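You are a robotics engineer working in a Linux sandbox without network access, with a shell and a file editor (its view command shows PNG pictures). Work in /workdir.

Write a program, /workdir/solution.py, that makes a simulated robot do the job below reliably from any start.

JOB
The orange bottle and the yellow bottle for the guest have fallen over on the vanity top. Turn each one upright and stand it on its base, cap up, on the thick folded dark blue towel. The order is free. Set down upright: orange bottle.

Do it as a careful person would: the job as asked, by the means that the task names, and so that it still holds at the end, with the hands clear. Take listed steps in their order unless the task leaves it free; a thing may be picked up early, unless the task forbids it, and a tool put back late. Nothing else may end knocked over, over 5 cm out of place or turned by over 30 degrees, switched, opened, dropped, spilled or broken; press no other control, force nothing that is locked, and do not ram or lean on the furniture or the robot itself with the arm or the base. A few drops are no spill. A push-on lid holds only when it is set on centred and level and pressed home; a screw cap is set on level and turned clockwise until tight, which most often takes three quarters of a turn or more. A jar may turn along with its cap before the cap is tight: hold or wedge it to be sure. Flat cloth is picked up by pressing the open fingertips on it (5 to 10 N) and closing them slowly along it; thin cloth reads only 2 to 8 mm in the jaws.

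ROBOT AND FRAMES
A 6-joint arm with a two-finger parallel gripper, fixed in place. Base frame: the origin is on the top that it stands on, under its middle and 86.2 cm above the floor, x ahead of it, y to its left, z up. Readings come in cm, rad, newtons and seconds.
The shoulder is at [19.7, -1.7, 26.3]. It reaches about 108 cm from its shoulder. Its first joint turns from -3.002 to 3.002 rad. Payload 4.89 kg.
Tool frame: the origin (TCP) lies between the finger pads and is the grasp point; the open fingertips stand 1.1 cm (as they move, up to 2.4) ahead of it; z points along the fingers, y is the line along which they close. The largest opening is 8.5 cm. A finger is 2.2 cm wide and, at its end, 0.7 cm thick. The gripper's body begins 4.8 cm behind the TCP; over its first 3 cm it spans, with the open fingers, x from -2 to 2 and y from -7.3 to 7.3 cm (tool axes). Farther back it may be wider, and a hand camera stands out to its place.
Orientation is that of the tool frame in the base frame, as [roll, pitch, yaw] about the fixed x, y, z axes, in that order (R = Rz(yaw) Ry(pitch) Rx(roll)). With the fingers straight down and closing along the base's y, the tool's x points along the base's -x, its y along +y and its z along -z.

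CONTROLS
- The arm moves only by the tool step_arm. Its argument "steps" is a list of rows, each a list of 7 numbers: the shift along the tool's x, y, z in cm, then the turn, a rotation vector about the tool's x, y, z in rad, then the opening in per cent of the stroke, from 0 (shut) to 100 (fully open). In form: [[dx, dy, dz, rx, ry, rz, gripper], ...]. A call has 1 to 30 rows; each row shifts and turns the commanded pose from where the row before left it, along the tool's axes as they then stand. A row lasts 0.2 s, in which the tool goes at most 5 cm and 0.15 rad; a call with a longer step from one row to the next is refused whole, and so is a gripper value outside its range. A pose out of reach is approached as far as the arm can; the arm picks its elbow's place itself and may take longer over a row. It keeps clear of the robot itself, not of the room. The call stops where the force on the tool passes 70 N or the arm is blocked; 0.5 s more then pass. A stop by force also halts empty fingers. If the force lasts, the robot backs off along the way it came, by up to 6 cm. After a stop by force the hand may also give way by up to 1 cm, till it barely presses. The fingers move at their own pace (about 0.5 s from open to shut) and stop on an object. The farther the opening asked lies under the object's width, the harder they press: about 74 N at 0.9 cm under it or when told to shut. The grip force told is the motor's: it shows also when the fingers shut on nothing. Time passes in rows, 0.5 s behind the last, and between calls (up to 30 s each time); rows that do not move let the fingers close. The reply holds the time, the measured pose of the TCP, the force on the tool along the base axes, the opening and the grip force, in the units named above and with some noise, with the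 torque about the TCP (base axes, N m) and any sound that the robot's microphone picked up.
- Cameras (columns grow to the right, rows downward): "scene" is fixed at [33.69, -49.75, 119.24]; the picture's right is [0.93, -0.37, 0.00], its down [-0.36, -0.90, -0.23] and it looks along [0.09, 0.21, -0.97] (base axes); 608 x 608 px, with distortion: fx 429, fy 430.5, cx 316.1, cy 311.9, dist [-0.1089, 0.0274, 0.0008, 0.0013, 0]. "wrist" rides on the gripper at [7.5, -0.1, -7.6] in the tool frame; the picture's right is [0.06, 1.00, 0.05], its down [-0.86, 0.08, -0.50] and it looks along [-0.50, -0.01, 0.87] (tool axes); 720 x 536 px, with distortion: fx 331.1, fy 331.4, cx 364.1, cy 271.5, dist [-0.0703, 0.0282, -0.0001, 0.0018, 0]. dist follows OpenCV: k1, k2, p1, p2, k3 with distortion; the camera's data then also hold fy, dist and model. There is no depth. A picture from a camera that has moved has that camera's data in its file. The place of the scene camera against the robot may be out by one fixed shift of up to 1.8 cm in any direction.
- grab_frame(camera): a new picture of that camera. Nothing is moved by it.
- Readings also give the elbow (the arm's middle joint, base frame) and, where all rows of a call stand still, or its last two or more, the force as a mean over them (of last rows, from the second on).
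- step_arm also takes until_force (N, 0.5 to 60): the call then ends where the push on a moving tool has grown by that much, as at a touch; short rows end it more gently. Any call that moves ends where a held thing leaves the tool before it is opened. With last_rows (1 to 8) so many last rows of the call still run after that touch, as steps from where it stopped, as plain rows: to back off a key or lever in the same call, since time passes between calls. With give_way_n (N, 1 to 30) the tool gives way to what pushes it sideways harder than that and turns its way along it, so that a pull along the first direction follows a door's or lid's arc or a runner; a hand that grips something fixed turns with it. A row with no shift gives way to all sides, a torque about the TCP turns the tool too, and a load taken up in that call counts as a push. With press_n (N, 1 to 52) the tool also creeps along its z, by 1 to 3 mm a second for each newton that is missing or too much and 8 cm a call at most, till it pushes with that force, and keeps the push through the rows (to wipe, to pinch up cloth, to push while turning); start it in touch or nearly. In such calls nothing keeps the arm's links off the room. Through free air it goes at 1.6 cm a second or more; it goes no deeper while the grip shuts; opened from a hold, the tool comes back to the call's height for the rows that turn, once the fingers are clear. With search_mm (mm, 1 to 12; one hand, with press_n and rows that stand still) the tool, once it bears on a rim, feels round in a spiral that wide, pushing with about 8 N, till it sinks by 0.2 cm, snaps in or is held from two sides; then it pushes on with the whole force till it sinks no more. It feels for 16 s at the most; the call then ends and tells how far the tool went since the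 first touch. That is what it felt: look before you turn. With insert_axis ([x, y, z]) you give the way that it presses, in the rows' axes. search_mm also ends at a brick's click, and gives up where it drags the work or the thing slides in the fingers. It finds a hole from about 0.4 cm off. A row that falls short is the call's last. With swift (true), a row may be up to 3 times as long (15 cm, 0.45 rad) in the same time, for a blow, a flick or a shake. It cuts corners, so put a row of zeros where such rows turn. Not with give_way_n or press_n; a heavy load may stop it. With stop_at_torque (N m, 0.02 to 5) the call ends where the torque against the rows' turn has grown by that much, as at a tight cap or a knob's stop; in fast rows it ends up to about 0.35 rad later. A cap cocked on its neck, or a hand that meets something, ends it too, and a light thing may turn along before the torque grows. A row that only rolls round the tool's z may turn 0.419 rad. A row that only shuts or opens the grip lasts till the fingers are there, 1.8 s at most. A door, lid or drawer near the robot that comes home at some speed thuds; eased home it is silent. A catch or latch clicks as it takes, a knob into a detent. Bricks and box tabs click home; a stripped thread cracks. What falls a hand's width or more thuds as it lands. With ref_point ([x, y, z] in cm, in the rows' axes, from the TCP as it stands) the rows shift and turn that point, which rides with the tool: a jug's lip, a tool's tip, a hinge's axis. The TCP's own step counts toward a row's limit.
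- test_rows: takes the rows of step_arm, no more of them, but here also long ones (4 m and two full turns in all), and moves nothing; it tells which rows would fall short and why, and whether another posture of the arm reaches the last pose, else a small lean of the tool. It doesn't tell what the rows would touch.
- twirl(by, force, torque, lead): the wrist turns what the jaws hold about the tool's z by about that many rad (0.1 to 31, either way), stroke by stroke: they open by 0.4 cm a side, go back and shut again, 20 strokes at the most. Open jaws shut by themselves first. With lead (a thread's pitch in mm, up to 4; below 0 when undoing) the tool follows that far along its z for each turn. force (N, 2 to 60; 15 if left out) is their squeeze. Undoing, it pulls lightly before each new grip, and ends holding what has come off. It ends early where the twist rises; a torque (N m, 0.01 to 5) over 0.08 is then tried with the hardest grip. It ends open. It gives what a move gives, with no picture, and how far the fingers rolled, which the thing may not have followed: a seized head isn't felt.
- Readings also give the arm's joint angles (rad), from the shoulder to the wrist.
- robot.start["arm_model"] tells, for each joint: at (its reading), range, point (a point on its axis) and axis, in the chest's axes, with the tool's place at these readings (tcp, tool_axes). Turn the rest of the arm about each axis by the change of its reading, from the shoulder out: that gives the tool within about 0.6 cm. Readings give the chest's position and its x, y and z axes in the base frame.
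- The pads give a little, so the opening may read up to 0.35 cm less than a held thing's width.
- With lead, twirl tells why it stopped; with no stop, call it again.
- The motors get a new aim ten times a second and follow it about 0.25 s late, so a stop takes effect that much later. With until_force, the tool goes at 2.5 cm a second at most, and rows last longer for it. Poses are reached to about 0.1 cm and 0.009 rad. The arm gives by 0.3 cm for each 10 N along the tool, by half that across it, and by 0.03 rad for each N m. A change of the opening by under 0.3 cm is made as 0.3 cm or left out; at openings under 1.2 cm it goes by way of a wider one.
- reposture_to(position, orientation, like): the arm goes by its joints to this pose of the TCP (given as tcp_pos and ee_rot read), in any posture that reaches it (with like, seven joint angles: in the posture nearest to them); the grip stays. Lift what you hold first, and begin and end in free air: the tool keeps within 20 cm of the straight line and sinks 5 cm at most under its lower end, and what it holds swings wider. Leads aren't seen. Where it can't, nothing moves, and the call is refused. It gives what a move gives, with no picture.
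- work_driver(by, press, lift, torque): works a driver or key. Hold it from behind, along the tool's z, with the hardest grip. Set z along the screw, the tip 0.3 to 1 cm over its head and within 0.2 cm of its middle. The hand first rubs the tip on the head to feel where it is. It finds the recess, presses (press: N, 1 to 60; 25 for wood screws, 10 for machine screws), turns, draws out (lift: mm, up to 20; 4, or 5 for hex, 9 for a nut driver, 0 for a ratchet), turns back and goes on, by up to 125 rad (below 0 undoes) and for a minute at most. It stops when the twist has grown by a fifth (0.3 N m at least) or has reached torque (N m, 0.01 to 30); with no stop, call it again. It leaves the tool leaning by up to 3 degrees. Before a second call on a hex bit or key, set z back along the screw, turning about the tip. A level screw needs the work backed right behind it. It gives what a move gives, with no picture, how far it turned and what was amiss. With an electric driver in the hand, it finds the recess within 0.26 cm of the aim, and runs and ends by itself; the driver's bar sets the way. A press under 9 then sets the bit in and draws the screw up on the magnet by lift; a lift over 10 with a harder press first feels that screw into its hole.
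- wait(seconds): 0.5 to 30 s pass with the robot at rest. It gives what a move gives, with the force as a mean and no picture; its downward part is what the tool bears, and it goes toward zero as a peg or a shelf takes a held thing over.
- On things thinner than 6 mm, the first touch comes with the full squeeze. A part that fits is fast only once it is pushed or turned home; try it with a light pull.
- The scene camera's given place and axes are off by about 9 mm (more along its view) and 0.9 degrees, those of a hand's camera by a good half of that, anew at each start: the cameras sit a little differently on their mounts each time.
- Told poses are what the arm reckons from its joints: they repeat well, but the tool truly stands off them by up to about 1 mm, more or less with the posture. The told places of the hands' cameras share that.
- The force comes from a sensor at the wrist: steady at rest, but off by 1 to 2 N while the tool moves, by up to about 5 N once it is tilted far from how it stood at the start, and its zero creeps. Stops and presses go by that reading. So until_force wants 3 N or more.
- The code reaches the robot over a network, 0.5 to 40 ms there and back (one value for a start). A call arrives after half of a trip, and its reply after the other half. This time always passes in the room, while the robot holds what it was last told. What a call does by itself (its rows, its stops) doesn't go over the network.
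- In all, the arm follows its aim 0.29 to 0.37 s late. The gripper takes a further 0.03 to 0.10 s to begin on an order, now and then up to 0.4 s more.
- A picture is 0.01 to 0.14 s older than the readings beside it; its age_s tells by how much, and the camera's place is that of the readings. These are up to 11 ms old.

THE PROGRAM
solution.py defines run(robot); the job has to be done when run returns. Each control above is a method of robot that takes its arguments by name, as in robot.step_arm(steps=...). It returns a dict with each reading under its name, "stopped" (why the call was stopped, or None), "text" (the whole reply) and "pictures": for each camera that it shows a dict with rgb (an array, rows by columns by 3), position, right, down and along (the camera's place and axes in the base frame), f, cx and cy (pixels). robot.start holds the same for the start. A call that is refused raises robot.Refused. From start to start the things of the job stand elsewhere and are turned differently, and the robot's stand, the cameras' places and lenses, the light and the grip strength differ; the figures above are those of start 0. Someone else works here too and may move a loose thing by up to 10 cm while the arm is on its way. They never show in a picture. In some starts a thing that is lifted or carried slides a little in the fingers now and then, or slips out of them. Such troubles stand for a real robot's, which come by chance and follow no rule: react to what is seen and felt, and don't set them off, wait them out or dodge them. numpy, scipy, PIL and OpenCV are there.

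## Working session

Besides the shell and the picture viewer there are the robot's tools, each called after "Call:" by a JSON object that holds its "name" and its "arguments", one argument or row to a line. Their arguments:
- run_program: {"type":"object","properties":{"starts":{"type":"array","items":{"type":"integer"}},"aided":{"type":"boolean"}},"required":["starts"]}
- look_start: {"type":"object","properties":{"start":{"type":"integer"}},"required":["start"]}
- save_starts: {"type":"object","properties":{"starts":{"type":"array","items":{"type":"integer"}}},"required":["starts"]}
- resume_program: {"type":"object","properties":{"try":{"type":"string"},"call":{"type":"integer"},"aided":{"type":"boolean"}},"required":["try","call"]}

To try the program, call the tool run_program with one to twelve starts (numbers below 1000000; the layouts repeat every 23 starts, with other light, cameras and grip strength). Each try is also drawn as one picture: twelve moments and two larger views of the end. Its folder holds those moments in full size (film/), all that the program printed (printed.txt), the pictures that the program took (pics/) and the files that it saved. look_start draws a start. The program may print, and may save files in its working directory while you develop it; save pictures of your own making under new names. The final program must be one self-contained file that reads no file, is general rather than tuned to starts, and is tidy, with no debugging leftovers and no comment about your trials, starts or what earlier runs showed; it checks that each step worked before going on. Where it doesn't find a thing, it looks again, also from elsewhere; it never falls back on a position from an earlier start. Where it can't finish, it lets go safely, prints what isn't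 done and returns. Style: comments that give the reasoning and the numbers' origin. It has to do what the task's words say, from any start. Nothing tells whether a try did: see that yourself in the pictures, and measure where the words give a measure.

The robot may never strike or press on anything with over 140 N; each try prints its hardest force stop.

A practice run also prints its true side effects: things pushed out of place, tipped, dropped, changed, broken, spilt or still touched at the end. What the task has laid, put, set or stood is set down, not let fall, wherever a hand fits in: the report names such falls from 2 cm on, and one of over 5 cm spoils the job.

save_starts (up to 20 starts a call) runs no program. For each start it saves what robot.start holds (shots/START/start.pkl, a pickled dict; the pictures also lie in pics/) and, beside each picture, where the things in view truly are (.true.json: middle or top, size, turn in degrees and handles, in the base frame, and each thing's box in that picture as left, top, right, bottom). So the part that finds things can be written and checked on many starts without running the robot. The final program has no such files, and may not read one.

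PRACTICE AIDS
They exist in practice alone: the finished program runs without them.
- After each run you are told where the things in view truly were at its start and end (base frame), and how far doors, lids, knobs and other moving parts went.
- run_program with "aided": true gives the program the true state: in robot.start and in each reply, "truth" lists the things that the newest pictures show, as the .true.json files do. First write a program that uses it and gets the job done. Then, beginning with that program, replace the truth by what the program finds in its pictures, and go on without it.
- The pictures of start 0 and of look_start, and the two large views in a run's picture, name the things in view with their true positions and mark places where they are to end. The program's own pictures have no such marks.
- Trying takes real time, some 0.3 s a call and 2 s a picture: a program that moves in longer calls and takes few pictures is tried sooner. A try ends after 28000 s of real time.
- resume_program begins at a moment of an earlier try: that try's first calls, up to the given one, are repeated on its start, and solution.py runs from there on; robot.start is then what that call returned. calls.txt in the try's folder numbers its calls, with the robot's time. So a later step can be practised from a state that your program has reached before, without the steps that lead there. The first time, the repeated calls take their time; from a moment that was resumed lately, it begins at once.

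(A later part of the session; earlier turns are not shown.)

View /workdir/tmp/a.png

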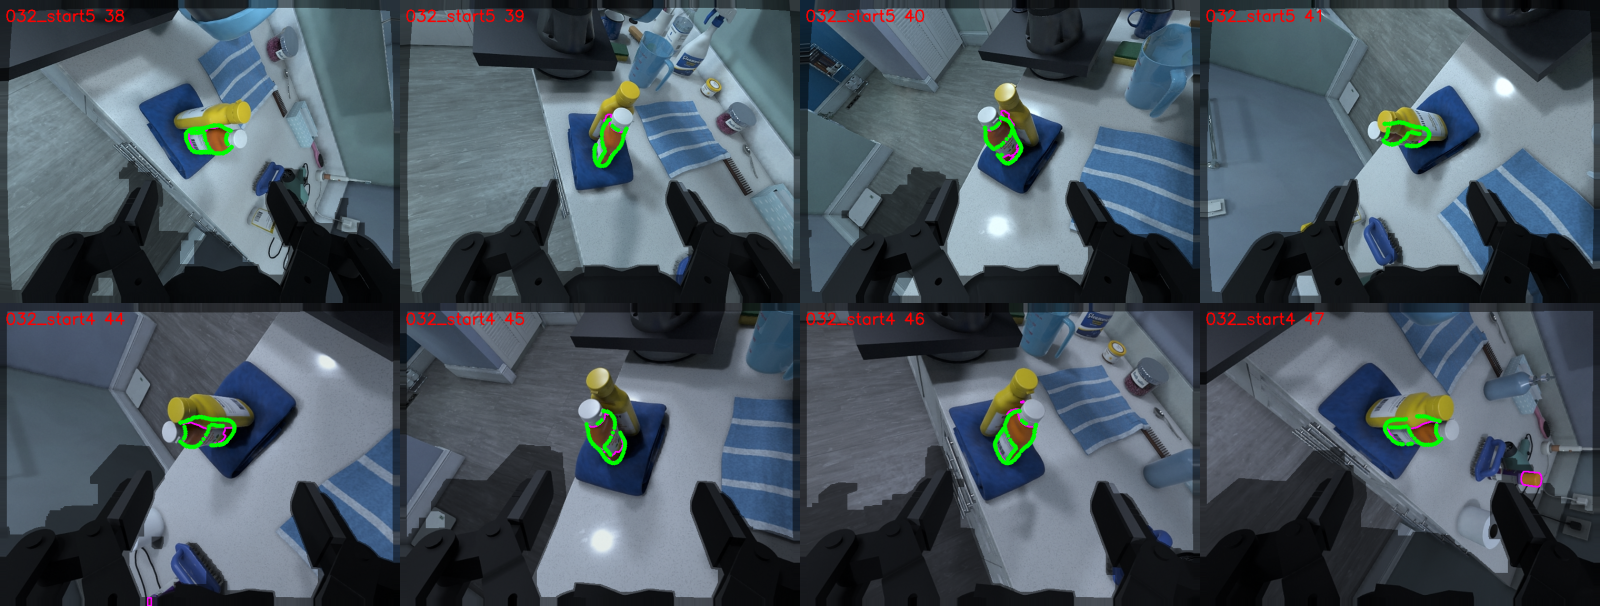

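```bash
cd /workdir && cat build.sh && wc -l src/*.py dev/hook.py && cat src/a_geo.py src/b_view.py
```

```text
#!/bin/bash
cd /workdir; if [ "$1" = final ]; then cat src/*.py > solution.py; else cat src/*.py dev/hook.py $2 > solution.py; fi; python -m py_compile solution.py
  161 src/a_geo.py
  233 src/b_view.py
  304 src/c_bottle.py
  240 src/d_room.py
  233 src/e_plan.py
   89 src/f_arm.py
  314 src/g_job.py
   61 dev/hook.py
 1635 total
"""Stand the orange and the yellow bottle upright on the folded dark blue towel.

The hand camera surveys the vanity top. The survey pictures calibrate that
camera, give a height map of whatever stands about, and show the towel and the
bottles, whose outlines are fitted with a shape model. Each bottle, lying or
standing, is then gripped, turned upright, pressed into the soft towel to make
itself a seat, and let go. Every step is checked by grip, force or picture, and
a bottle that has moved, slipped or leans is looked for and taken again.

Lengths are in cm, angles in rad, forces in N; places are in the base frame.
"""
import copy
import itertools
from dataclasses import dataclass

import cv2
import numpy as np
from scipy import ndimage
from scipy.interpolate import PchipInterpolator
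from scipy.optimize import least_squares
from scipy.spatial import cKDTree
from scipy.spatial.distance import cdist
from scipy.spatial.transform import Rotation

UP = np.array([0.0, 0.0, 1.0])
DEG = np.pi / 180
OPEN = 8.5  # the gripper's largest opening


# ---------------------------------------------------------------- geometry

def unit(v):
    v = np.asarray(v, float)
    return v / np.maximum(np.linalg.norm(v, axis=-1, keepdims=True), 1e-12)


def level(v):
    """The horizontal part of a vector."""
    return np.asarray(v, float) * [1, 1, 0]


def heading(angle):
    return np.stack([np.cos(angle), np.sin(angle), np.zeros_like(angle)], axis=-1)


def turn(rotvec):
    return Rotation.from_rotvec(np.array(rotvec, float)).as_matrix()


def turn_vector(matrix):
    return Rotation.from_matrix(np.array(matrix)).as_rotvec()


def turn_between(a, b):
    """The smallest rotation vector that takes direction a to direction b."""
    axis = np.cross(a, b)
    return unit(axis) * np.arctan2(np.linalg.norm(axis), a @ b)


def axes_from(z, x_hint):
    z = unit(z)
    x = unit(x_hint - z * (z @ x_hint))
    return np.column_stack([x, np.cross(z, x), z])


def grid_of(*ranges):
    return np.stack(np.meshgrid(*ranges, indexing="ij"), axis=-1).astype(float)


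class Pose:
    """A place p and axes R (as columns), or an array of such."""

    def __init__(self, p, R):
        shape = np.broadcast_shapes(np.shape(p)[:-1], np.shape(R)[:-2])
        self.p = np.broadcast_to(np.asarray(p, float), shape + (3,))
        self.R = np.broadcast_to(np.asarray(R, float), shape + (3, 3))

    @staticmethod
    def join(poses):
        return Pose(np.concatenate([pose.p.reshape(-1, 3) for pose in poses]),
                    np.concatenate([pose.R.reshape(-1, 3, 3) for pose in poses]))

    def __len__(self):
        return len(self.p)

    def __getitem__(self, k):
        return Pose(self.p[k], self.R[k])

    def __matmul__(self, other):
        return Pose(self.p + (self.R @ other.p[..., None])[..., 0], self.R @ other.R)

    def inverse(self):
        back = np.swapaxes(self.R, -1, -2)
        return Pose(-(back @ self.p[..., None])[..., 0], back)

    def apply(self, points):
        return points @ np.swapaxes(self.R, -1, -2) + (self.p if self.p.ndim == 1 else self.p[:, None])

    def shifted(self, by):
        return Pose(self.p + by, self.R)

    def backed(self, by):
        return self.shifted(-by * self.R[..., 2])

    def off(self, other):
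        """Distance and angle to another pose."""
        return np.linalg.norm(other.p - self.p), np.linalg.norm(turn_vector(self.R.T @ other.R))


# -------------------------------------------------------------- kinematics

# Link sizes as robot.start["arm_model"] gives them.
HUB = np.array([6.0, 0.0, 26.3])  # where the first two joint axes cross
UPPER_ARM, FOREARM, WRIST_SIDE, WRIST_LINK, TOOL_LENGTH = 42.5, 39.2, 13.4, 10.0, 24.2
# The six moving joints' ranges from the same model, less a margin. The fifth
# is kept positive, so that the wrist never passes through its singular pose.
JOINT_LOW = np.array([-2.94, -1.63, 0.12, -1.12, 0.15, -3.03])
JOINT_HIGH = np.array([2.94, 1.93, 2.83, 4.73, 2.94, 3.03])


def joints_for(poses, spare=0.0):
    """Joint angles (elbow up) for each tool pose; NaN where a joint has not that much of its range to spare."""
    p, R = poses.p.reshape(-1, 3), poses.R.reshape(-1, 3, 3)
    x, y, z = R[:, :, 0], R[:, :, 1], R[:, :, 2]
    wrist = p - TOOL_LENGTH * z - HUB
    with np.errstate(invalid="ignore"):
        q1 = np.arctan2(wrist[:, 1], wrist[:, 0]) - np.arcsin(WRIST_SIDE / np.hypot(wrist[:, 0], wrist[:, 1]))
        out = np.column_stack([np.cos(q1), np.sin(q1), 0 * q1])
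        side = np.cross(UP, out)
        link = unit(np.cross(z, side))
        reach = ((wrist - WRIST_LINK * link) * out).sum(1)
        rise = wrist[:, 2] - WRIST_LINK * link[:, 2]
        q3 = np.arccos((reach ** 2 + rise ** 2 - UPPER_ARM ** 2 - FOREARM ** 2) / (2 * UPPER_ARM * FOREARM))
        q2 = np.arctan2(reach, rise) - np.arctan2(FOREARM * np.sin(q3), UPPER_ARM + FOREARM * np.cos(q3))
        q4 = q2 + q3 + np.arctan2(link[:, 2], (link * out).sum(1))
        q4 = (q4 + 1.33) % (2 * np.pi) - 1.33  # wrapped in the gap of that joint's range
        q5 = np.arccos((z * side).sum(1))
        q6 = np.arctan2((link * y).sum(1), -(link * x).sum(1))
        q = np.column_stack([q1, q2, q3, q4, q5, q6])
        q[~((q > JOINT_LOW + spare) & (q < JOINT_HIGH - spare)).all(1)] = np.nan
    return q


def skeleton(q):
    """For rows of joint angles: the arm's side axis, elbow, forearm end, wrist and tool axes."""
    q1, q2, q3, q4, q5, q6 = (q[:, k, None] for k in range(6))
    out = np.cos(q1) * [1, 0, 0] + np.sin(q1) * [0, 1, 0]
    side = np.cross(UP, out)
    elbow = HUB + UPPER_ARM * (np.sin(q2) * out + np.cos(q2) * UP)
    cuff = elbow + FOREARM * (np.sin(q2 + q3) * out + np.cos(q2 + q3) * UP)
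    link = np.cos(q4 - q2 - q3) * out + np.sin(q4 - q2 - q3) * UP
    wrist = cuff + WRIST_SIDE * side + WRIST_LINK * link
    z = np.sin(q5) * np.cross(side, link) + np.cos(q5) * side
    x = -np.cos(q6) * link - np.sin(q6) * np.cross(z, link)
    return side, elbow, cuff, wrist, np.stack([x, np.cross(z, x), z], axis=2)


def poses_at(q):
    _, _, _, wrist, R = skeleton(q)
    return Pose(wrist + TOOL_LENGTH * R[:, :, 2], R)


# ---------------------------------------------------------------- pictures

def finger_tip(width):
    """How far the fingertips stand ahead of the TCP: they swing from 2.4 (shut) to 1.1 (open)."""
    return 2.4 - 1.3 * (width / OPEN) ** 2


def finger_boxes(width):
    """Corners (low, high) of boxes round the +y finger in the tool frame, at an opening."""
    inner, tip = width / 2, finger_tip(width)
    return [((-1.1, inner, tip - 3.8), (1.1, inner + 0.9, tip)),
            ((-1.4, inner, tip - 5.9), (1.4, inner + 2.6, tip - 3.6)),
            ((-2.0, 0.0, -8.0), (2.0, 6.3 + width / 8.5, -4.8))]


class View:
    """A picture freed of lens distortion, with its camera's pose and colour maps."""

    def __init__(self, picture, tool=None, width=None):
        rgb = np.ascontiguousarray(picture["rgb"], np.uint8)
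        lens = np.array([[picture["f"], 0, picture["cx"]],
                         [0, picture.get("fy", picture["f"]), picture["cy"]], [0, 0, 1]], float)
        border = 20  # straightening the barrel distortion pushes the rim outward
        self.K = lens + [[0, 0, border], [0, 0, border], [0, 0, 0]]
        self.size = (rgb.shape[1] + 2 * border, rgb.shape[0] + 2 * border)
        dist = np.asarray(picture.get("dist", np.zeros(5)), float)
        mx, my = cv2.initUndistortRectifyMap(lens, dist, None, self.K, self.size, cv2.CV_32FC1)
        self.rgb = cv2.remap(rgb, mx, my, cv2.INTER_CUBIC, borderMode=cv2.BORDER_REPLICATE)
        clear = ((mx > 2) & (my > 2) & (mx < rgb.shape[1] - 3) & (my < rgb.shape[0] - 3)).astype(np.uint8)
        self.told = Pose(picture["position"], axes_from(picture["along"], np.asarray(picture["right"], float)))
        self.pose = self.told
        self.tool = tool
        if tool is not None:
            self._blank_fingers(clear, width)
        self.clear = clear > 0  # pixels that show the room
        self._maps = {}

    def _blank_fingers(self, clear, width):
        """The fingers are the dark, grey pixels near where the fingers must be."""
        near = np.zeros_like(clear)
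        for (low, high), sign in itertools.product(finger_boxes(width), (1, -1)):
            corners = np.array(list(itertools.product(*zip(np.subtract(low, 0.7), np.add(high, 0.7)))))
            uv, depth = self.project(self.tool.apply(corners * [1, sign, 1]))
            cv2.fillConvexPoly(near, cv2.convexHull(uv[depth > 0.3].astype(np.int32)), 1)
        smooth = cv2.blur(self.rgb, (3, 3)).astype(int)
        grey = (np.ptp(smooth, axis=2) < 0.3 * smooth.max(2) + 8) & (smooth.max(2) < 110)
        fingers = cv2.morphologyEx(near * grey, cv2.MORPH_OPEN, np.ones((7, 7), np.uint8))  # not cords or shadows
        fingers = cv2.morphologyEx(fingers, cv2.MORPH_CLOSE, np.ones((31, 31), np.uint8))  # with the pads' light edges
        clear[cv2.dilate(fingers, np.ones((7, 7), np.uint8)) > 0] = 0

    def without(self, bottles):
        """This view, less what these bottles hide."""
        view = copy.copy(self)
        for bottle in bottles:
            view.clear = view.clear & (bottle.silhouette(self, 0.4) == 0)
        return view

    def project(self, points):
        local = (points - self.pose.p) @ self.pose.R
        depth = local[..., 2]
        return local[..., :2] / np.maximum(depth, 0.3)[..., None] * self.K[[0, 1], [0, 1]] + self.K[:2, 2], depth

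    def local_rays(self, uv):
        flat = (np.asarray(uv, float) - self.K[:2, 2]) / self.K[[0, 1], [0, 1]]
        return np.concatenate([flat, np.ones_like(flat[..., :1])], axis=-1)

    def at_height(self, uv, z):
        """Where the rays through these pixels meet the level z."""
        rays = self.local_rays(uv) @ self.pose.R.T
        return self.pose.p + rays * ((z - self.pose.p[2]) / np.minimum(rays[..., 2], -1e-3))[..., None]

    def sample(self, image, uv):
        """The image at these pixels, interpolated; zero outside the picture."""
        return ndimage.map_coordinates(image, [uv[..., 1], uv[..., 0]], order=1, output=np.float32)

    def shows(self, uv, depth):
        return (depth > 1.5) & (self.sample(self.clear.view(np.uint8), uv) > 0.99)

    def balanced(self):
        """The picture with the colour cast taken out; the white top comes to about 1."""
        if "balanced" not in self._maps:
            rgb = cv2.GaussianBlur(self.rgb.astype(np.float32), (0, 0), 0.8)
            some = rgb[::4, ::4][self.clear[::4, ::4]]
            some = some[(np.ptp(some, axis=1) < 0.3 * some.max(1)) & (some.max(1) < 250)]
            white = np.full(3, 160.0)
            if len(some) > 100:
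                white = np.median(some[some.min(1) >= np.percentile(some.min(1), 75)], axis=0)
            self._maps["balanced"] = (rgb / np.maximum(white, 20)).astype(np.float32)
        return self._maps["balanced"]

    def colour(self, name):
        """Mask of the pixels that have one of HUES."""
        if name not in self._maps:
            hue, saturation, value = cv2.split(cv2.cvtColor(self.balanced(), cv2.COLOR_RGB2HSV))
            low, high = HUES[name]
            chroma = saturation * value * ((hue > low) & (hue < high) & (saturation > PALE))
            # A blurred edge lies where the colour has fallen to half, whatever is behind it.
            mask = (chroma > 0.045) & (chroma > 0.5 * cv2.dilate(chroma, np.ones((5, 5), np.uint8)))
            mask = cv2.morphologyEx(mask.astype(np.uint8), cv2.MORPH_OPEN, np.ones((3, 3), np.uint8))
            count, patches = cv2.connectedComponents(mask)
            vivid = np.bincount(patches[(saturation > VIVID) & (chroma > 0.09) & (mask > 0)], minlength=count)
            self._maps[name] = (vivid > 0.1 * np.bincount(patches.ravel()))[patches].astype(np.uint8)
        return self._maps[name]

    def blueness(self):
        """The saturation of blue pixels, zero for all others."""
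        hue, saturation, value = cv2.split(cv2.cvtColor(self.balanced(), cv2.COLOR_RGB2HSV))
        return saturation * ((hue > 205) & (hue < 240) & (value > 0.1))

    def whiteness(self):
        """Mask of the pixels that may be the bare top, lit or in shade."""
        _, saturation, value = cv2.split(cv2.cvtColor(self.balanced(), cv2.COLOR_RGB2HSV))
        return cv2.erode(((saturation < 0.2) & (value > 0.4)).astype(np.uint8), np.ones((3, 3), np.uint8))


# As measured in balanced pictures: the bottles' hues (degrees) and their least
# saturation, face on and at their rims, which mirror the white top.
HUES = {"orange": (8, 37), "yellow": (40, 66)}
VIVID, PALE = 0.55, 0.25


def calibrate(views):
    """The small pose by which the hand camera sits off its told place.

    Rays to one feature from two survey poses meet only if the camera's seat is
    right, and the hand is turned differently for each picture.
    """
    sift, matcher = cv2.SIFT_create(1200, contrastThreshold=0.015), cv2.BFMatcher()
    found = []
    for view in views:
        inner = cv2.erode(view.clear.astype(np.uint8), np.ones((15, 15), np.uint8))
        found.append(sift.detectAndCompute(cv2.cvtColor(view.rgb, cv2.COLOR_RGB2GRAY), inner))

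    def miss(seat, a, b, rays_a, rays_b):
        pose_a, pose_b = a.told @ seat, b.told @ seat
        base = unit(pose_b.p - pose_a.p)
        ra, rb = rays_a @ pose_a.R.T, rays_b @ pose_b.R.T
        na, nb = np.cross(base, ra), np.cross(base, rb)
        return a.K[0, 0] * (na * rb).sum(1) / np.sqrt((na ** 2).sum(1) + (nb ** 2).sum(1) + 1e-9)  # pixels

    def seat_of(x):
        return Pose(x[:3], turn(x[3:]))

    pairs = []
    for i, j in itertools.combinations(range(len(views)), 2):
        (keys_a, marks_a), (keys_b, marks_b) = found[i], found[j]
        if len(keys_a) < 10 or len(keys_b) < 10:
            continue
        good = [m for m, n in matcher.knnMatch(marks_a, marks_b, k=2) if m.distance < 0.75 * n.distance]
        if len(good) >= 10:
            rays_a = unit(views[i].local_rays([keys_a[m.queryIdx].pt for m in good]))
            rays_b = unit(views[j].local_rays([keys_b[m.trainIdx].pt for m in good]))
            sane = np.abs(miss(seat_of(np.zeros(6)), views[i], views[j], rays_a, rays_b)) < 12
            pairs.append((views[i], views[j], rays_a[sane], rays_b[sane]))
    spread = np.array([0.4] * 3 + [0.5 * DEG] * 3)  # the told error of the camera's place and axes
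    x = np.zeros(6)
    for softness in (2.0, 0.4):
        x = least_squares(lambda y: np.concatenate([miss(seat_of(y), *pair) for pair in pairs] + [0.3 * y / spread]),
                          x, x_scale=spread, loss="cauchy", f_scale=softness).x
    return seat_of(x)


def height_image(view, others):
    """Height at every second pixel (NaN if unsure), by sweeping level planes through neighbouring views."""
    half = np.array([[0.5, 0, -0.25], [0, 0.5, -0.25], [0, 0, 1]])
    size = (view.size[0] // 2, view.size[1] // 2)

    def small(v):
        rgb = cv2.resize(v.rgb, size, interpolation=cv2.INTER_AREA).astype(np.float32)
        # Mostly the blue channel: it also parts yellow and orange from white.
        grey = rgb @ np.float32([0.2, 0.3, 0.5])
        return grey - grey.mean(), cv2.erode(cv2.resize(v.clear.astype(np.uint8), size), np.ones((9, 9), np.uint8))

    def mean(image):
        return cv2.blur(image, (7, 7))

    def plane_to_image(v, z):
        return half @ v.K @ v.pose.R.T @ np.column_stack([[1, 0, 0], [0, 1, 0], z * UP - v.pose.p])

    heights = np.arange(-4.0, 32.0, 0.75)
    own, own_clear = small(view)
    own_mean = mean(own)
    own_var = mean(own * own) - own_mean ** 2
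    smalls = [small(other) for other in others]
    score = np.zeros((len(heights),) + own.shape, np.float32)
    for k, z in enumerate(heights):
        back = np.linalg.inv(plane_to_image(view, z))
        total, count = np.zeros_like(own), np.zeros_like(own)
        for other, (image, clear) in zip(others, smalls):
            warp = plane_to_image(other, z) @ back
            moved = cv2.warpPerspective(image, warp, size, flags=cv2.INTER_LINEAR | cv2.WARP_INVERSE_MAP)
            seen = cv2.warpPerspective(clear, warp, size, flags=cv2.INTER_NEAREST | cv2.WARP_INVERSE_MAP)
            moved_mean = mean(moved)
            spread = np.sqrt((own_var + 1) * (np.maximum(mean(moved * moved) - moved_mean ** 2, 0) + 1))
            total += seen * np.maximum((mean(own * moved) - own_mean * moved_mean) / spread, 0)
            count += seen
        score[k] = total / np.maximum(count, 2)  # one neighbour alone is no proof
    best = score.argmax(0)
    peak = score.max(0)
    rival = np.where(np.abs(np.arange(len(heights))[:, None, None] - best) > 4, score, 0).max(0)
    sure = (own_clear > 0) & (peak > 0.7) & (peak - rival > 0.12) & (best > 0) & (best < len(heights) - 1)
    # True surfaces give connected patches of like height; false matches give specks.
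    patches = np.where(sure, best, -9).astype(np.int16)
    cv2.filterSpeckles(patches, -9, 25, 1)
    v, u = np.nonzero(patches >= 0)
    k = best[v, u]
    below, at, above = score[k - 1, v, u], score[k, v, u], score[k + 1, v, u]
    z = np.full(own.shape, np.nan)
    z[v, u] = heights[k] + 0.75 * (above - below) / (2 * (2 * at - above - below) + 1e-6)
    return z


def surface_points(views):
    """Points on the things in view, kept where other views agree rather than see through them."""
    images = []
    for view in views:
        others = sorted((v for v in views if v is not view), key=lambda v: np.linalg.norm(v.pose.p - view.pose.p))
        images.append(height_image(view, others[:4]))
    kept = []
    for view, image in zip(views, images):
        v, u = np.nonzero(np.isfinite(image))
        points = view.at_height(np.column_stack([u, v]) * 2 + 0.5, image[v, u])
        votes = np.zeros(len(points))
        for other, other_image in zip(views, images):
            if other is not view:
                uv = (other.project(points)[0] - 0.5) / 2
                z = ndimage.map_coordinates(other_image, [uv[:, 1], uv[:, 0]], order=0, cval=np.nan)
                votes += np.abs(z - points[:, 2]) < 1.0
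                votes -= 0.7 * (z < points[:, 2] - 4)
        kept.append(points[votes >= 1])
    return np.concatenate(kept)
```

```bash
cd /workdir && cat src/c_bottle.py
```

```text
# ----------------------------------------------------------------- bottles

class Shape:
    """A flattened bottle of unit length (foot to the flip lid's seam): z is its axis, x its wide side.

    profile: rows of height, half width, half thickness and squareness of the
    section (2 is an ellipse). labels: for the +y and the -y face, the lower
    and upper end of the white label and the part of the width that it covers.
    """

    def __init__(self, colour, usual_length, profile, labels, coloured_up_to):
        self.colour, self.usual_length = colour, usual_length
        profile = np.array(profile)
        self.section = PchipInterpolator(profile[:, 0], profile[:, 1:])
        self.top = profile[-1, 0]
        heights = np.unique(np.concatenate([profile[:, 0], np.arange(0.05, self.top, 0.025)]).round(3))
        angles = np.linspace(0, 2 * np.pi, 48, endpoint=False)
        self.rings = np.array([self.surface(h, angles) for h in heights])
        self.normals = np.array([self.normal(h, angles) for h in heights])
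        # The rims are listed twice, the second time with the normal of the end face.
        self.rings = np.concatenate([self.rings[:1], self.rings, self.rings[-1:]])
        self.normals = np.concatenate([0 * self.normals[:1] - UP, self.normals, 0 * self.normals[:1] + UP])
        x, y, z = np.moveaxis(self.rings, 2, 0)
        self.coloured = z <= coloured_up_to
        borders = []
        for face, (low, high, part) in zip((1, -1), labels):
            self.coloured &= ~((y * face > 0) & (z > low) & (z < high) & (np.abs(x) < part * x.max(1, keepdims=True)))
            edge = np.arccos(part ** (self.section(0.3)[2] / 2))
            borders += [(h, face * a, face * way, 0) for h in np.arange(low + 0.03, high - 0.02, 0.04)
                        for a, way in ((edge, 1), (np.pi - edge, -1))]
            borders += [(high, face * a, 0, -1) for a in np.linspace(edge + 0.2, np.pi - edge - 0.2, 9)]
        if coloured_up_to < self.top:
            borders += [(coloured_up_to, a, 0, 0.1) for a in angles[::2]]
        # Points where label or cap begin: place, surface normal, and the way out of the colour.
        self.borders = np.array([(self.surface(h, a), self.normal(h, a),
                                  unit(self.surface(h + 0.01 * dh, a + 0.01 * da) - self.surface(h, a)))
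                                 for h, a, da, dh in borders])
        self.coarse_skin, self.fine_skin = self.skin(13, 12), self.skin(42, 48)

    def skin(self, rows, columns):
        """The coloured patches of the surface: their places, and normals as long as their areas."""
        angles = np.linspace(0, 2 * np.pi, columns, endpoint=False)
        corners = np.array([self.surface(h, angles) for h in np.linspace(0, self.top, rows + 1)])
        corners = np.concatenate([corners[:1] * UP, corners, corners[-1:] * UP])
        beside = np.roll(corners, -1, 1)
        places = (corners[:-1] + corners[1:] + beside[:-1] + beside[1:]).reshape(-1, 3) / 4
        areas = np.cross(beside[1:] - corners[:-1], corners[1:] - beside[:-1]).reshape(-1, 3) / 2
        coloured = self.coloured.ravel()[cKDTree(self.rings.reshape(-1, 3)).query(places)[1]]
        return places[coloured], areas[coloured]

    def surface(self, height, angle):
        a, b, squareness = self.section(height)
        c, s = np.cos(angle), np.sin(angle)
        return np.stack([a * np.sign(c) * np.abs(c) ** (2 / squareness),
                         b * np.sign(s) * np.abs(s) ** (2 / squareness), height + 0 * c], axis=-1)

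    def normal(self, height, angle):
        around = self.surface(height, angle + 0.05) - self.surface(height, angle - 0.05)
        along = self.surface(min(height + 0.004, self.top), angle) - self.surface(max(height - 0.004, 0), angle)
        return unit(np.cross(around, along))


# Proportions measured from calibrated pictures of the two bottles. Their size is fitted anew each time.
ORANGE = Shape("orange", 18.0,
               [(0.0, 0.180, 0.107, 2.55), (0.02, 0.188, 0.112, 2.55), (0.15, 0.192, 0.115, 2.55),
                (0.38, 0.178, 0.109, 2.55), (0.62, 0.193, 0.116, 2.55), (0.70, 0.185, 0.111, 2.55),
                (0.80, 0.137, 0.096, 2.35), (0.90, 0.096, 0.097, 2.0), (0.915, 0.098, 0.098, 2.0),
                (0.92, 0.110, 0.110, 2.0), (1.05, 0.110, 0.110, 2.0)],
               labels=[(0.27, 0.60, 0.91), (0.11, 0.537, 0.86)], coloured_up_to=0.913)
YELLOW = Shape("yellow", 20.0,
               [(0.0, 0.186, 0.105, 2.5), (0.02, 0.192, 0.110, 2.5), (0.38, 0.194, 0.113, 2.5),
                (0.68, 0.193, 0.112, 2.5), (0.75, 0.183, 0.103, 2.5), (0.82, 0.137, 0.091, 2.3),
                (0.90, 0.093, 0.094, 2.0), (0.915, 0.101, 0.101, 2.0),
                (0.92, 0.103, 0.103, 2.0), (1.046, 0.103, 0.103, 2.0)],
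               labels=[(0.09, 0.63, 0.90), (0.11, 0.573, 0.845)], coloured_up_to=1.1)

LOOSE = [3, 3, 3, 0.4, 0.4, 0.4, 0.1]  # how far off a rough guess may be; see Bottle.fitted
NEAR = [1, 1, 0.5, 0.1, 0.1, 0.2, 0.01]  # and one from a moment ago
FINE = (0.7, 0.5, 0.4, 0.3, 0.3)  # how far from the outline a good guess looks for edges, round by round
GOOD_MATCH = 0.6  # the bottles reach 0.75 and more, other things of their colour stay under 0.5


class Bottle:
    """A shape at a pose (origin in the middle of its foot), with a length."""

    def __init__(self, shape, pose, length):
        self.shape, self.pose, self.length = shape, pose, length

    @property
    def axis(self):
        return self.pose.R[:, 2]

    @property
    def lean(self):
        return np.arccos(np.clip(self.axis[2], -1, 1))

    @property
    def middle(self):
        return self.on_axis(0.5)

    def on_axis(self, height):
        return self.pose.p + self.axis * height * self.length

    def at(self, pose):
        return Bottle(self.shape, pose, self.length)

    def points(self):
        return self.pose.apply(self.shape.rings * self.length)

    def balls(self):
        """Balls (x, y, z, radius) that fill the bottle, in its own frame."""
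        body = [(x, 0, h, 0.115) for x in (-0.08, 0.08) for h in np.linspace(0.08, 0.7, 6)]
        return np.array(body + [(0, 0, h, 0.115) for h in (0.83, 0.96)]) * self.length

    def gap_to(self, other):
        """How far foot or cap are from those of another pose of this bottle."""
        return max(np.linalg.norm(self.on_axis(h) - other.on_axis(h)) for h in (0, 1))

    def silhouette(self, view, margin=0.0):
        """Mask of the pixels that the bottle covers, grown by a margin."""
        uv, depth = view.project(self.pose.apply(self.shape.rings * self.length + margin * self.shape.normals))
        mask = np.zeros(view.clear.shape, np.uint8)
        for k in np.nonzero(np.minimum(depth[1:].max(1), depth[:-1].max(1)) > 0.5)[0]:
            cv2.fillConvexPoly(mask, cv2.convexHull(uv[k:k + 2][depth[k:k + 2] > 0.5].round().astype(np.int32)), 1)
        return mask

    def outline(self, view):
        """Points where the colour should end in a view, with the outward direction in the picture."""
        shape, points = self.shape, self.points()
        normals = shape.normals @ self.pose.R.T
        facing = (normals * unit(view.pose.p - points)).sum(2)
        places, ways = [], []
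        for along in (0, 1):  # the contour runs where the surface turns away from the camera
            ahead = [np.roll(a, -1, along) for a in (facing, points, normals, shape.coloured)]
            crossed = (facing * ahead[0] < 0) & shape.coloured & ahead[3]
            crossed[-1] = False
            part = (facing[crossed] / (facing[crossed] - ahead[0][crossed]))[:, None]
            places.append(points[crossed] * (1 - part) + ahead[1][crossed] * part)
            ways.append(normals[crossed] * (1 - part) + ahead[2][crossed] * part)
        contour = sum(map(len, places))
        border = self.pose.apply(shape.borders[:, 0] * self.length)
        shown = ((shape.borders[:, 1] @ self.pose.R.T) * unit(view.pose.p - border)).sum(1) > 0
        places = np.concatenate(places + [border[shown]])
        ways = np.concatenate(ways + [shape.borders[shown, 2] @ self.pose.R.T])
        uv, depth = view.project(places)
        outward = unit(view.project(places + 0.01 * ways)[0] - uv)
        hidden = (view.sample(self.silhouette(view), uv + 2.5 * outward) > 0.5) & (np.arange(len(uv)) < contour)
        # A strip of colour under 5 pixels wide, as beside a label, is lost in the blur.
        apart = uv[None] - uv[:, None]
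        inward, sideways = -(apart * outward[:, None]).sum(2), (apart * outward[:, None, ::-1]) @ [1, -1]
        spacing = 0.03 * self.length * view.K[0, 0] / np.maximum(depth, 1)[:, None]
        thin = ((outward @ outward.T < -0.5) & (np.abs(inward) < 5) & (np.abs(sideways) < spacing)).any(1)
        keep = view.shows(uv + 3 * outward, depth) & view.shows(uv - 3 * outward, depth) & ~hidden & ~thin
        return places[keep], uv[keep], depth[keep], outward[keep]

    def misses(self, view, reach):
        """The outline, and how many pixels outward of it the colour really ends (NaN: not within reach cm)."""
        places, uv, depth, outward = self.outline(view)
        span = np.clip(reach * view.K[0, 0] / depth, 2.0, 90.0)
        steps = np.linspace(-1, 1, 31) * span[:, None]
        along = uv[:, None] + steps[..., None] * outward[:, None]
        colour = view.sample(view.colour(self.shape.colour), along) - 0.5
        ends = (colour[:, :-1] > 0) & (colour[:, 1:] <= 0) & view.shows(along[:, 1:], depth[:, None])
        k = np.where(ends, np.abs(steps[:, :-1] + steps[:, 1:]), np.inf).argmin(1)
        rows = np.arange(len(k))
        inside, outside = colour[rows, k], colour[rows, k + 1]
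        miss = steps[rows, k] + inside / np.maximum(inside - outside, 1e-6) * span / 15
        return places, uv, depth, outward, np.where(ends.any(1), miss, np.nan)

    def match(self, views):
        """The part of the outline that these views confirm to within 2.5 mm."""
        found = [hit for view in views for hit in np.isfinite(self.misses(view, 0.25)[-1])]
        return sum(found) / (len(found) + 5)

    def overlap(self, views):
        return overlaps(self.shape.colour, self.shape.fine_skin,
                        self.middle[None], self.pose.R[None], np.array([self.length]), views)[0]

    def fitted(self, views, spread, axes=np.eye(3), reaches=(1.5, 1.0, 1.0) + FINE):
        """The pose and length near these that best fit the outline to the views.

        spread tells how far off they may be: shift and turn along the given
        axes, then the length's relative error.
        """
        trust = np.zeros((7, 7))
        trust[:3, :3] = trust[3:6, 3:6] = axes.T
        trust[6, 6] = 1
        trust /= np.array(spread)[:, None]
        bottle = self
        for reach in reaches:
            drift = np.concatenate([bottle.middle - self.middle, turn_vector(bottle.pose.R @ self.pose.R.T),
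                                    [np.log(bottle.length / self.length)]])
            rows, values = [trust], [-trust @ drift]
            for view in views:
                places, uv, depth, outward, miss = bottle.misses(view, reach)
                # A point's shift along this direction is what moves the outline outward.
                flat = view.local_rays(uv)[:, :2]
                across = np.column_stack([outward, -(outward * flat).sum(1)]) @ view.pose.R.T
                pixel = depth / view.K[0, 0]
                error = 2 * np.hypot(0.7 * pixel, 0.04)  # doubled, as neighbours err alike
                weight = 1 / error / np.sqrt(1 + (miss * pixel / np.maximum(0.3 * reach, pixel)) ** 2)
                arm = places - bottle.middle
                found = np.isfinite(miss)
                rows.append((np.column_stack([across, np.cross(arm, across), (arm * across).sum(1)])
                             * weight[:, None])[found])
                values.append((miss * pixel * weight)[found])
            step = np.linalg.lstsq(np.concatenate(rows), np.concatenate(values), rcond=None)[0]
            R, length = turn(step[3:6]) @ bottle.pose.R, bottle.length * np.exp(np.clip(step[6], -0.2, 0.2))
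            bottle = Bottle(self.shape, Pose(bottle.middle + step[:3] - 0.5 * length * R[:, 2], R), length)
        return bottle

    def confirmed(self, views):
        """This bottle as the views show it, or None if it is not about where it was."""
        seen = self.fitted(views, NEAR)
        return seen if seen.gap_to(self) < 2.0 and seen.match(views) > GOOD_MATCH else None

    def traced(self, view):
        """This bottle, outlined by just the edges that this view shows, so that even a small move of it is seen."""
        _, uv, depth, outward, miss = self.misses(view, 0.4)
        places = view.pose.apply(view.local_rays(uv + miss[:, None] * outward) * depth[:, None])
        marks = np.stack([(places - self.pose.p) / self.length, unit(view.pose.p - places),
                          outward @ view.pose.R.T[:2]], axis=1)
        shape = copy.copy(self.shape)
        shape.coloured, shape.borders = np.zeros_like(shape.coloured), marks[np.isfinite(miss)] @ self.pose.R
        return Bottle(shape, self.pose, self.length)


def overlaps(colour, skin, middles, axes, lengths, views):
    """For many guessed bottles: how much of their colour the views confirm, less what they deny (cm2 a view)."""
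    places, areas = skin
    points = middles[:, None] + (places - 0.5 * UP) @ axes.transpose(0, 2, 1) * lengths[:, None, None]
    areas = areas @ axes.transpose(0, 2, 1) * lengths[:, None, None] ** 2
    total = np.zeros(len(middles))
    for view in views:
        uv, _ = view.project(points)
        vote = view.sample((2 * view.colour(colour).astype(np.int8) - 1) * view.clear, uv)
        total += (vote * np.maximum((areas * unit(view.pose.p - points)).sum(2), 0)).sum(1)
    return total / len(views)


def colour_clumps(colour, views, grid):
    """The largest clumps of grid points that have this colour in most of the views showing them."""
    shown, coloured = np.zeros(grid.shape[:3]), np.zeros(grid.shape[:3])
    for view in views:
        uv, depth = view.project(grid)
        shows = view.shows(uv, depth)
        shown += shows
        coloured += shows * view.sample(cv2.dilate(view.colour(colour), np.ones((5, 5), np.uint8)), uv)
    clumps, count = ndimage.label((coloured > 1.5) & (coloured > 0.7 * shown), np.ones((3, 3, 3)))
    weights = ndimage.sum(coloured ** 2, clumps, np.arange(1, count + 1))
    return [grid[clumps == k + 1] for k in np.argsort(-weights)[:5]]


def nearest_views(views, place, count):
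    seeing = [view for view in views if view.shows(*view.project(place[None]))[0]]
    return sorted(seeing, key=lambda view: np.linalg.norm(view.pose.p - place))[:count]


def guess_bottle(shape, clump, views):
    """A rough pose for a bottle at a clump of colour: many random poses, the best of which are varied ever less."""
    random, count = np.random.default_rng(0), 4000
    tilts = random.choice([0, np.pi / 2, np.pi / 2], count) + random.normal(0, 0.25, count)  # standing or lying
    angles = np.column_stack([random.uniform(0, 2 * np.pi, count), tilts, random.uniform(0, 2 * np.pi, count)])
    axes = Rotation.from_euler("ZYZ", angles).as_matrix()
    lengths = shape.usual_length * random.uniform(0.87, 1.13, count)
    middles = random.choice(clump, count) + axes[:, :, 2] * (random.uniform(-0.4, 0.5, count) * lengths)[:, None]
    for spread in (1.2, 1.0, 0.8, 0.6, 0.4, 0.3):
        best = np.repeat(np.argsort(-overlaps(shape.colour, shape.coarse_skin, middles, axes, lengths, views))[:40], 20)
        noise = random.normal(0, spread, (len(best), 7))
        noise[::20] = 0
        middles = middles[best] + noise[:, :3] * [0.7, 0.7, 1.2]
        axes = axes[best] @ Rotation.from_rotvec(noise[:, 3:6] * [0.12, 0.12, 0.4]).as_matrix()
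        lengths = np.clip(lengths[best] + 0.6 * noise[:, 6], 0.8 * shape.usual_length, 1.2 * shape.usual_length)
    scores = overlaps(shape.colour, shape.coarse_skin, middles, axes, lengths, views)
    k = scores.argmax()
    return middles[k], axes[k], lengths[k], scores[k]


def find_bottle(shape, views, grid):
    """The bottle of this shape that the views show among the grid's points, or None."""
    found = []
    for clump in colour_clumps(shape.colour, views, grid):
        if any(np.linalg.norm(clump.mean(0) - bottle.middle) < 0.5 * bottle.length for _, bottle in found):
            continue
        near = nearest_views(views, clump.mean(0), 4)
        if len(near) < 2:
            continue
        middle, axes, length, overlap = guess_bottle(shape, clump, near)
        if overlap < 12:
            continue
        # A bottle looks much the same end for end or rolled over, so each of these is fitted too.
        fits = []
        for flip, roll in itertools.product((0, np.pi), np.arange(6) * np.pi / 3):
            R = axes @ turn([flip, 0, 0]) @ turn([0, 0, roll])
            fits.append(Bottle(shape, Pose(middle - 0.5 * length * R[:, 2], R), length))
        for keep, reaches in ((4, (2.0, 1.5, 1.0, 0.7)), (1, (1.5, 1.0, 1.0) + FINE)):
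            fits = [fit.fitted(near, LOOSE, reaches=reaches) for fit in fits]
            fits = sorted(fits, key=lambda fit: -fit.overlap(near) * fit.match(near))[:keep]
        best = fits[0]
        match, overlap = best.match(near), best.overlap(near)
        if 0.78 < best.length / shape.usual_length < 1.22 and match > GOOD_MATCH and overlap > 12:
            found.append((match * overlap, best))
    return max(found, key=lambda entry: entry[0])[1] if found else None
```

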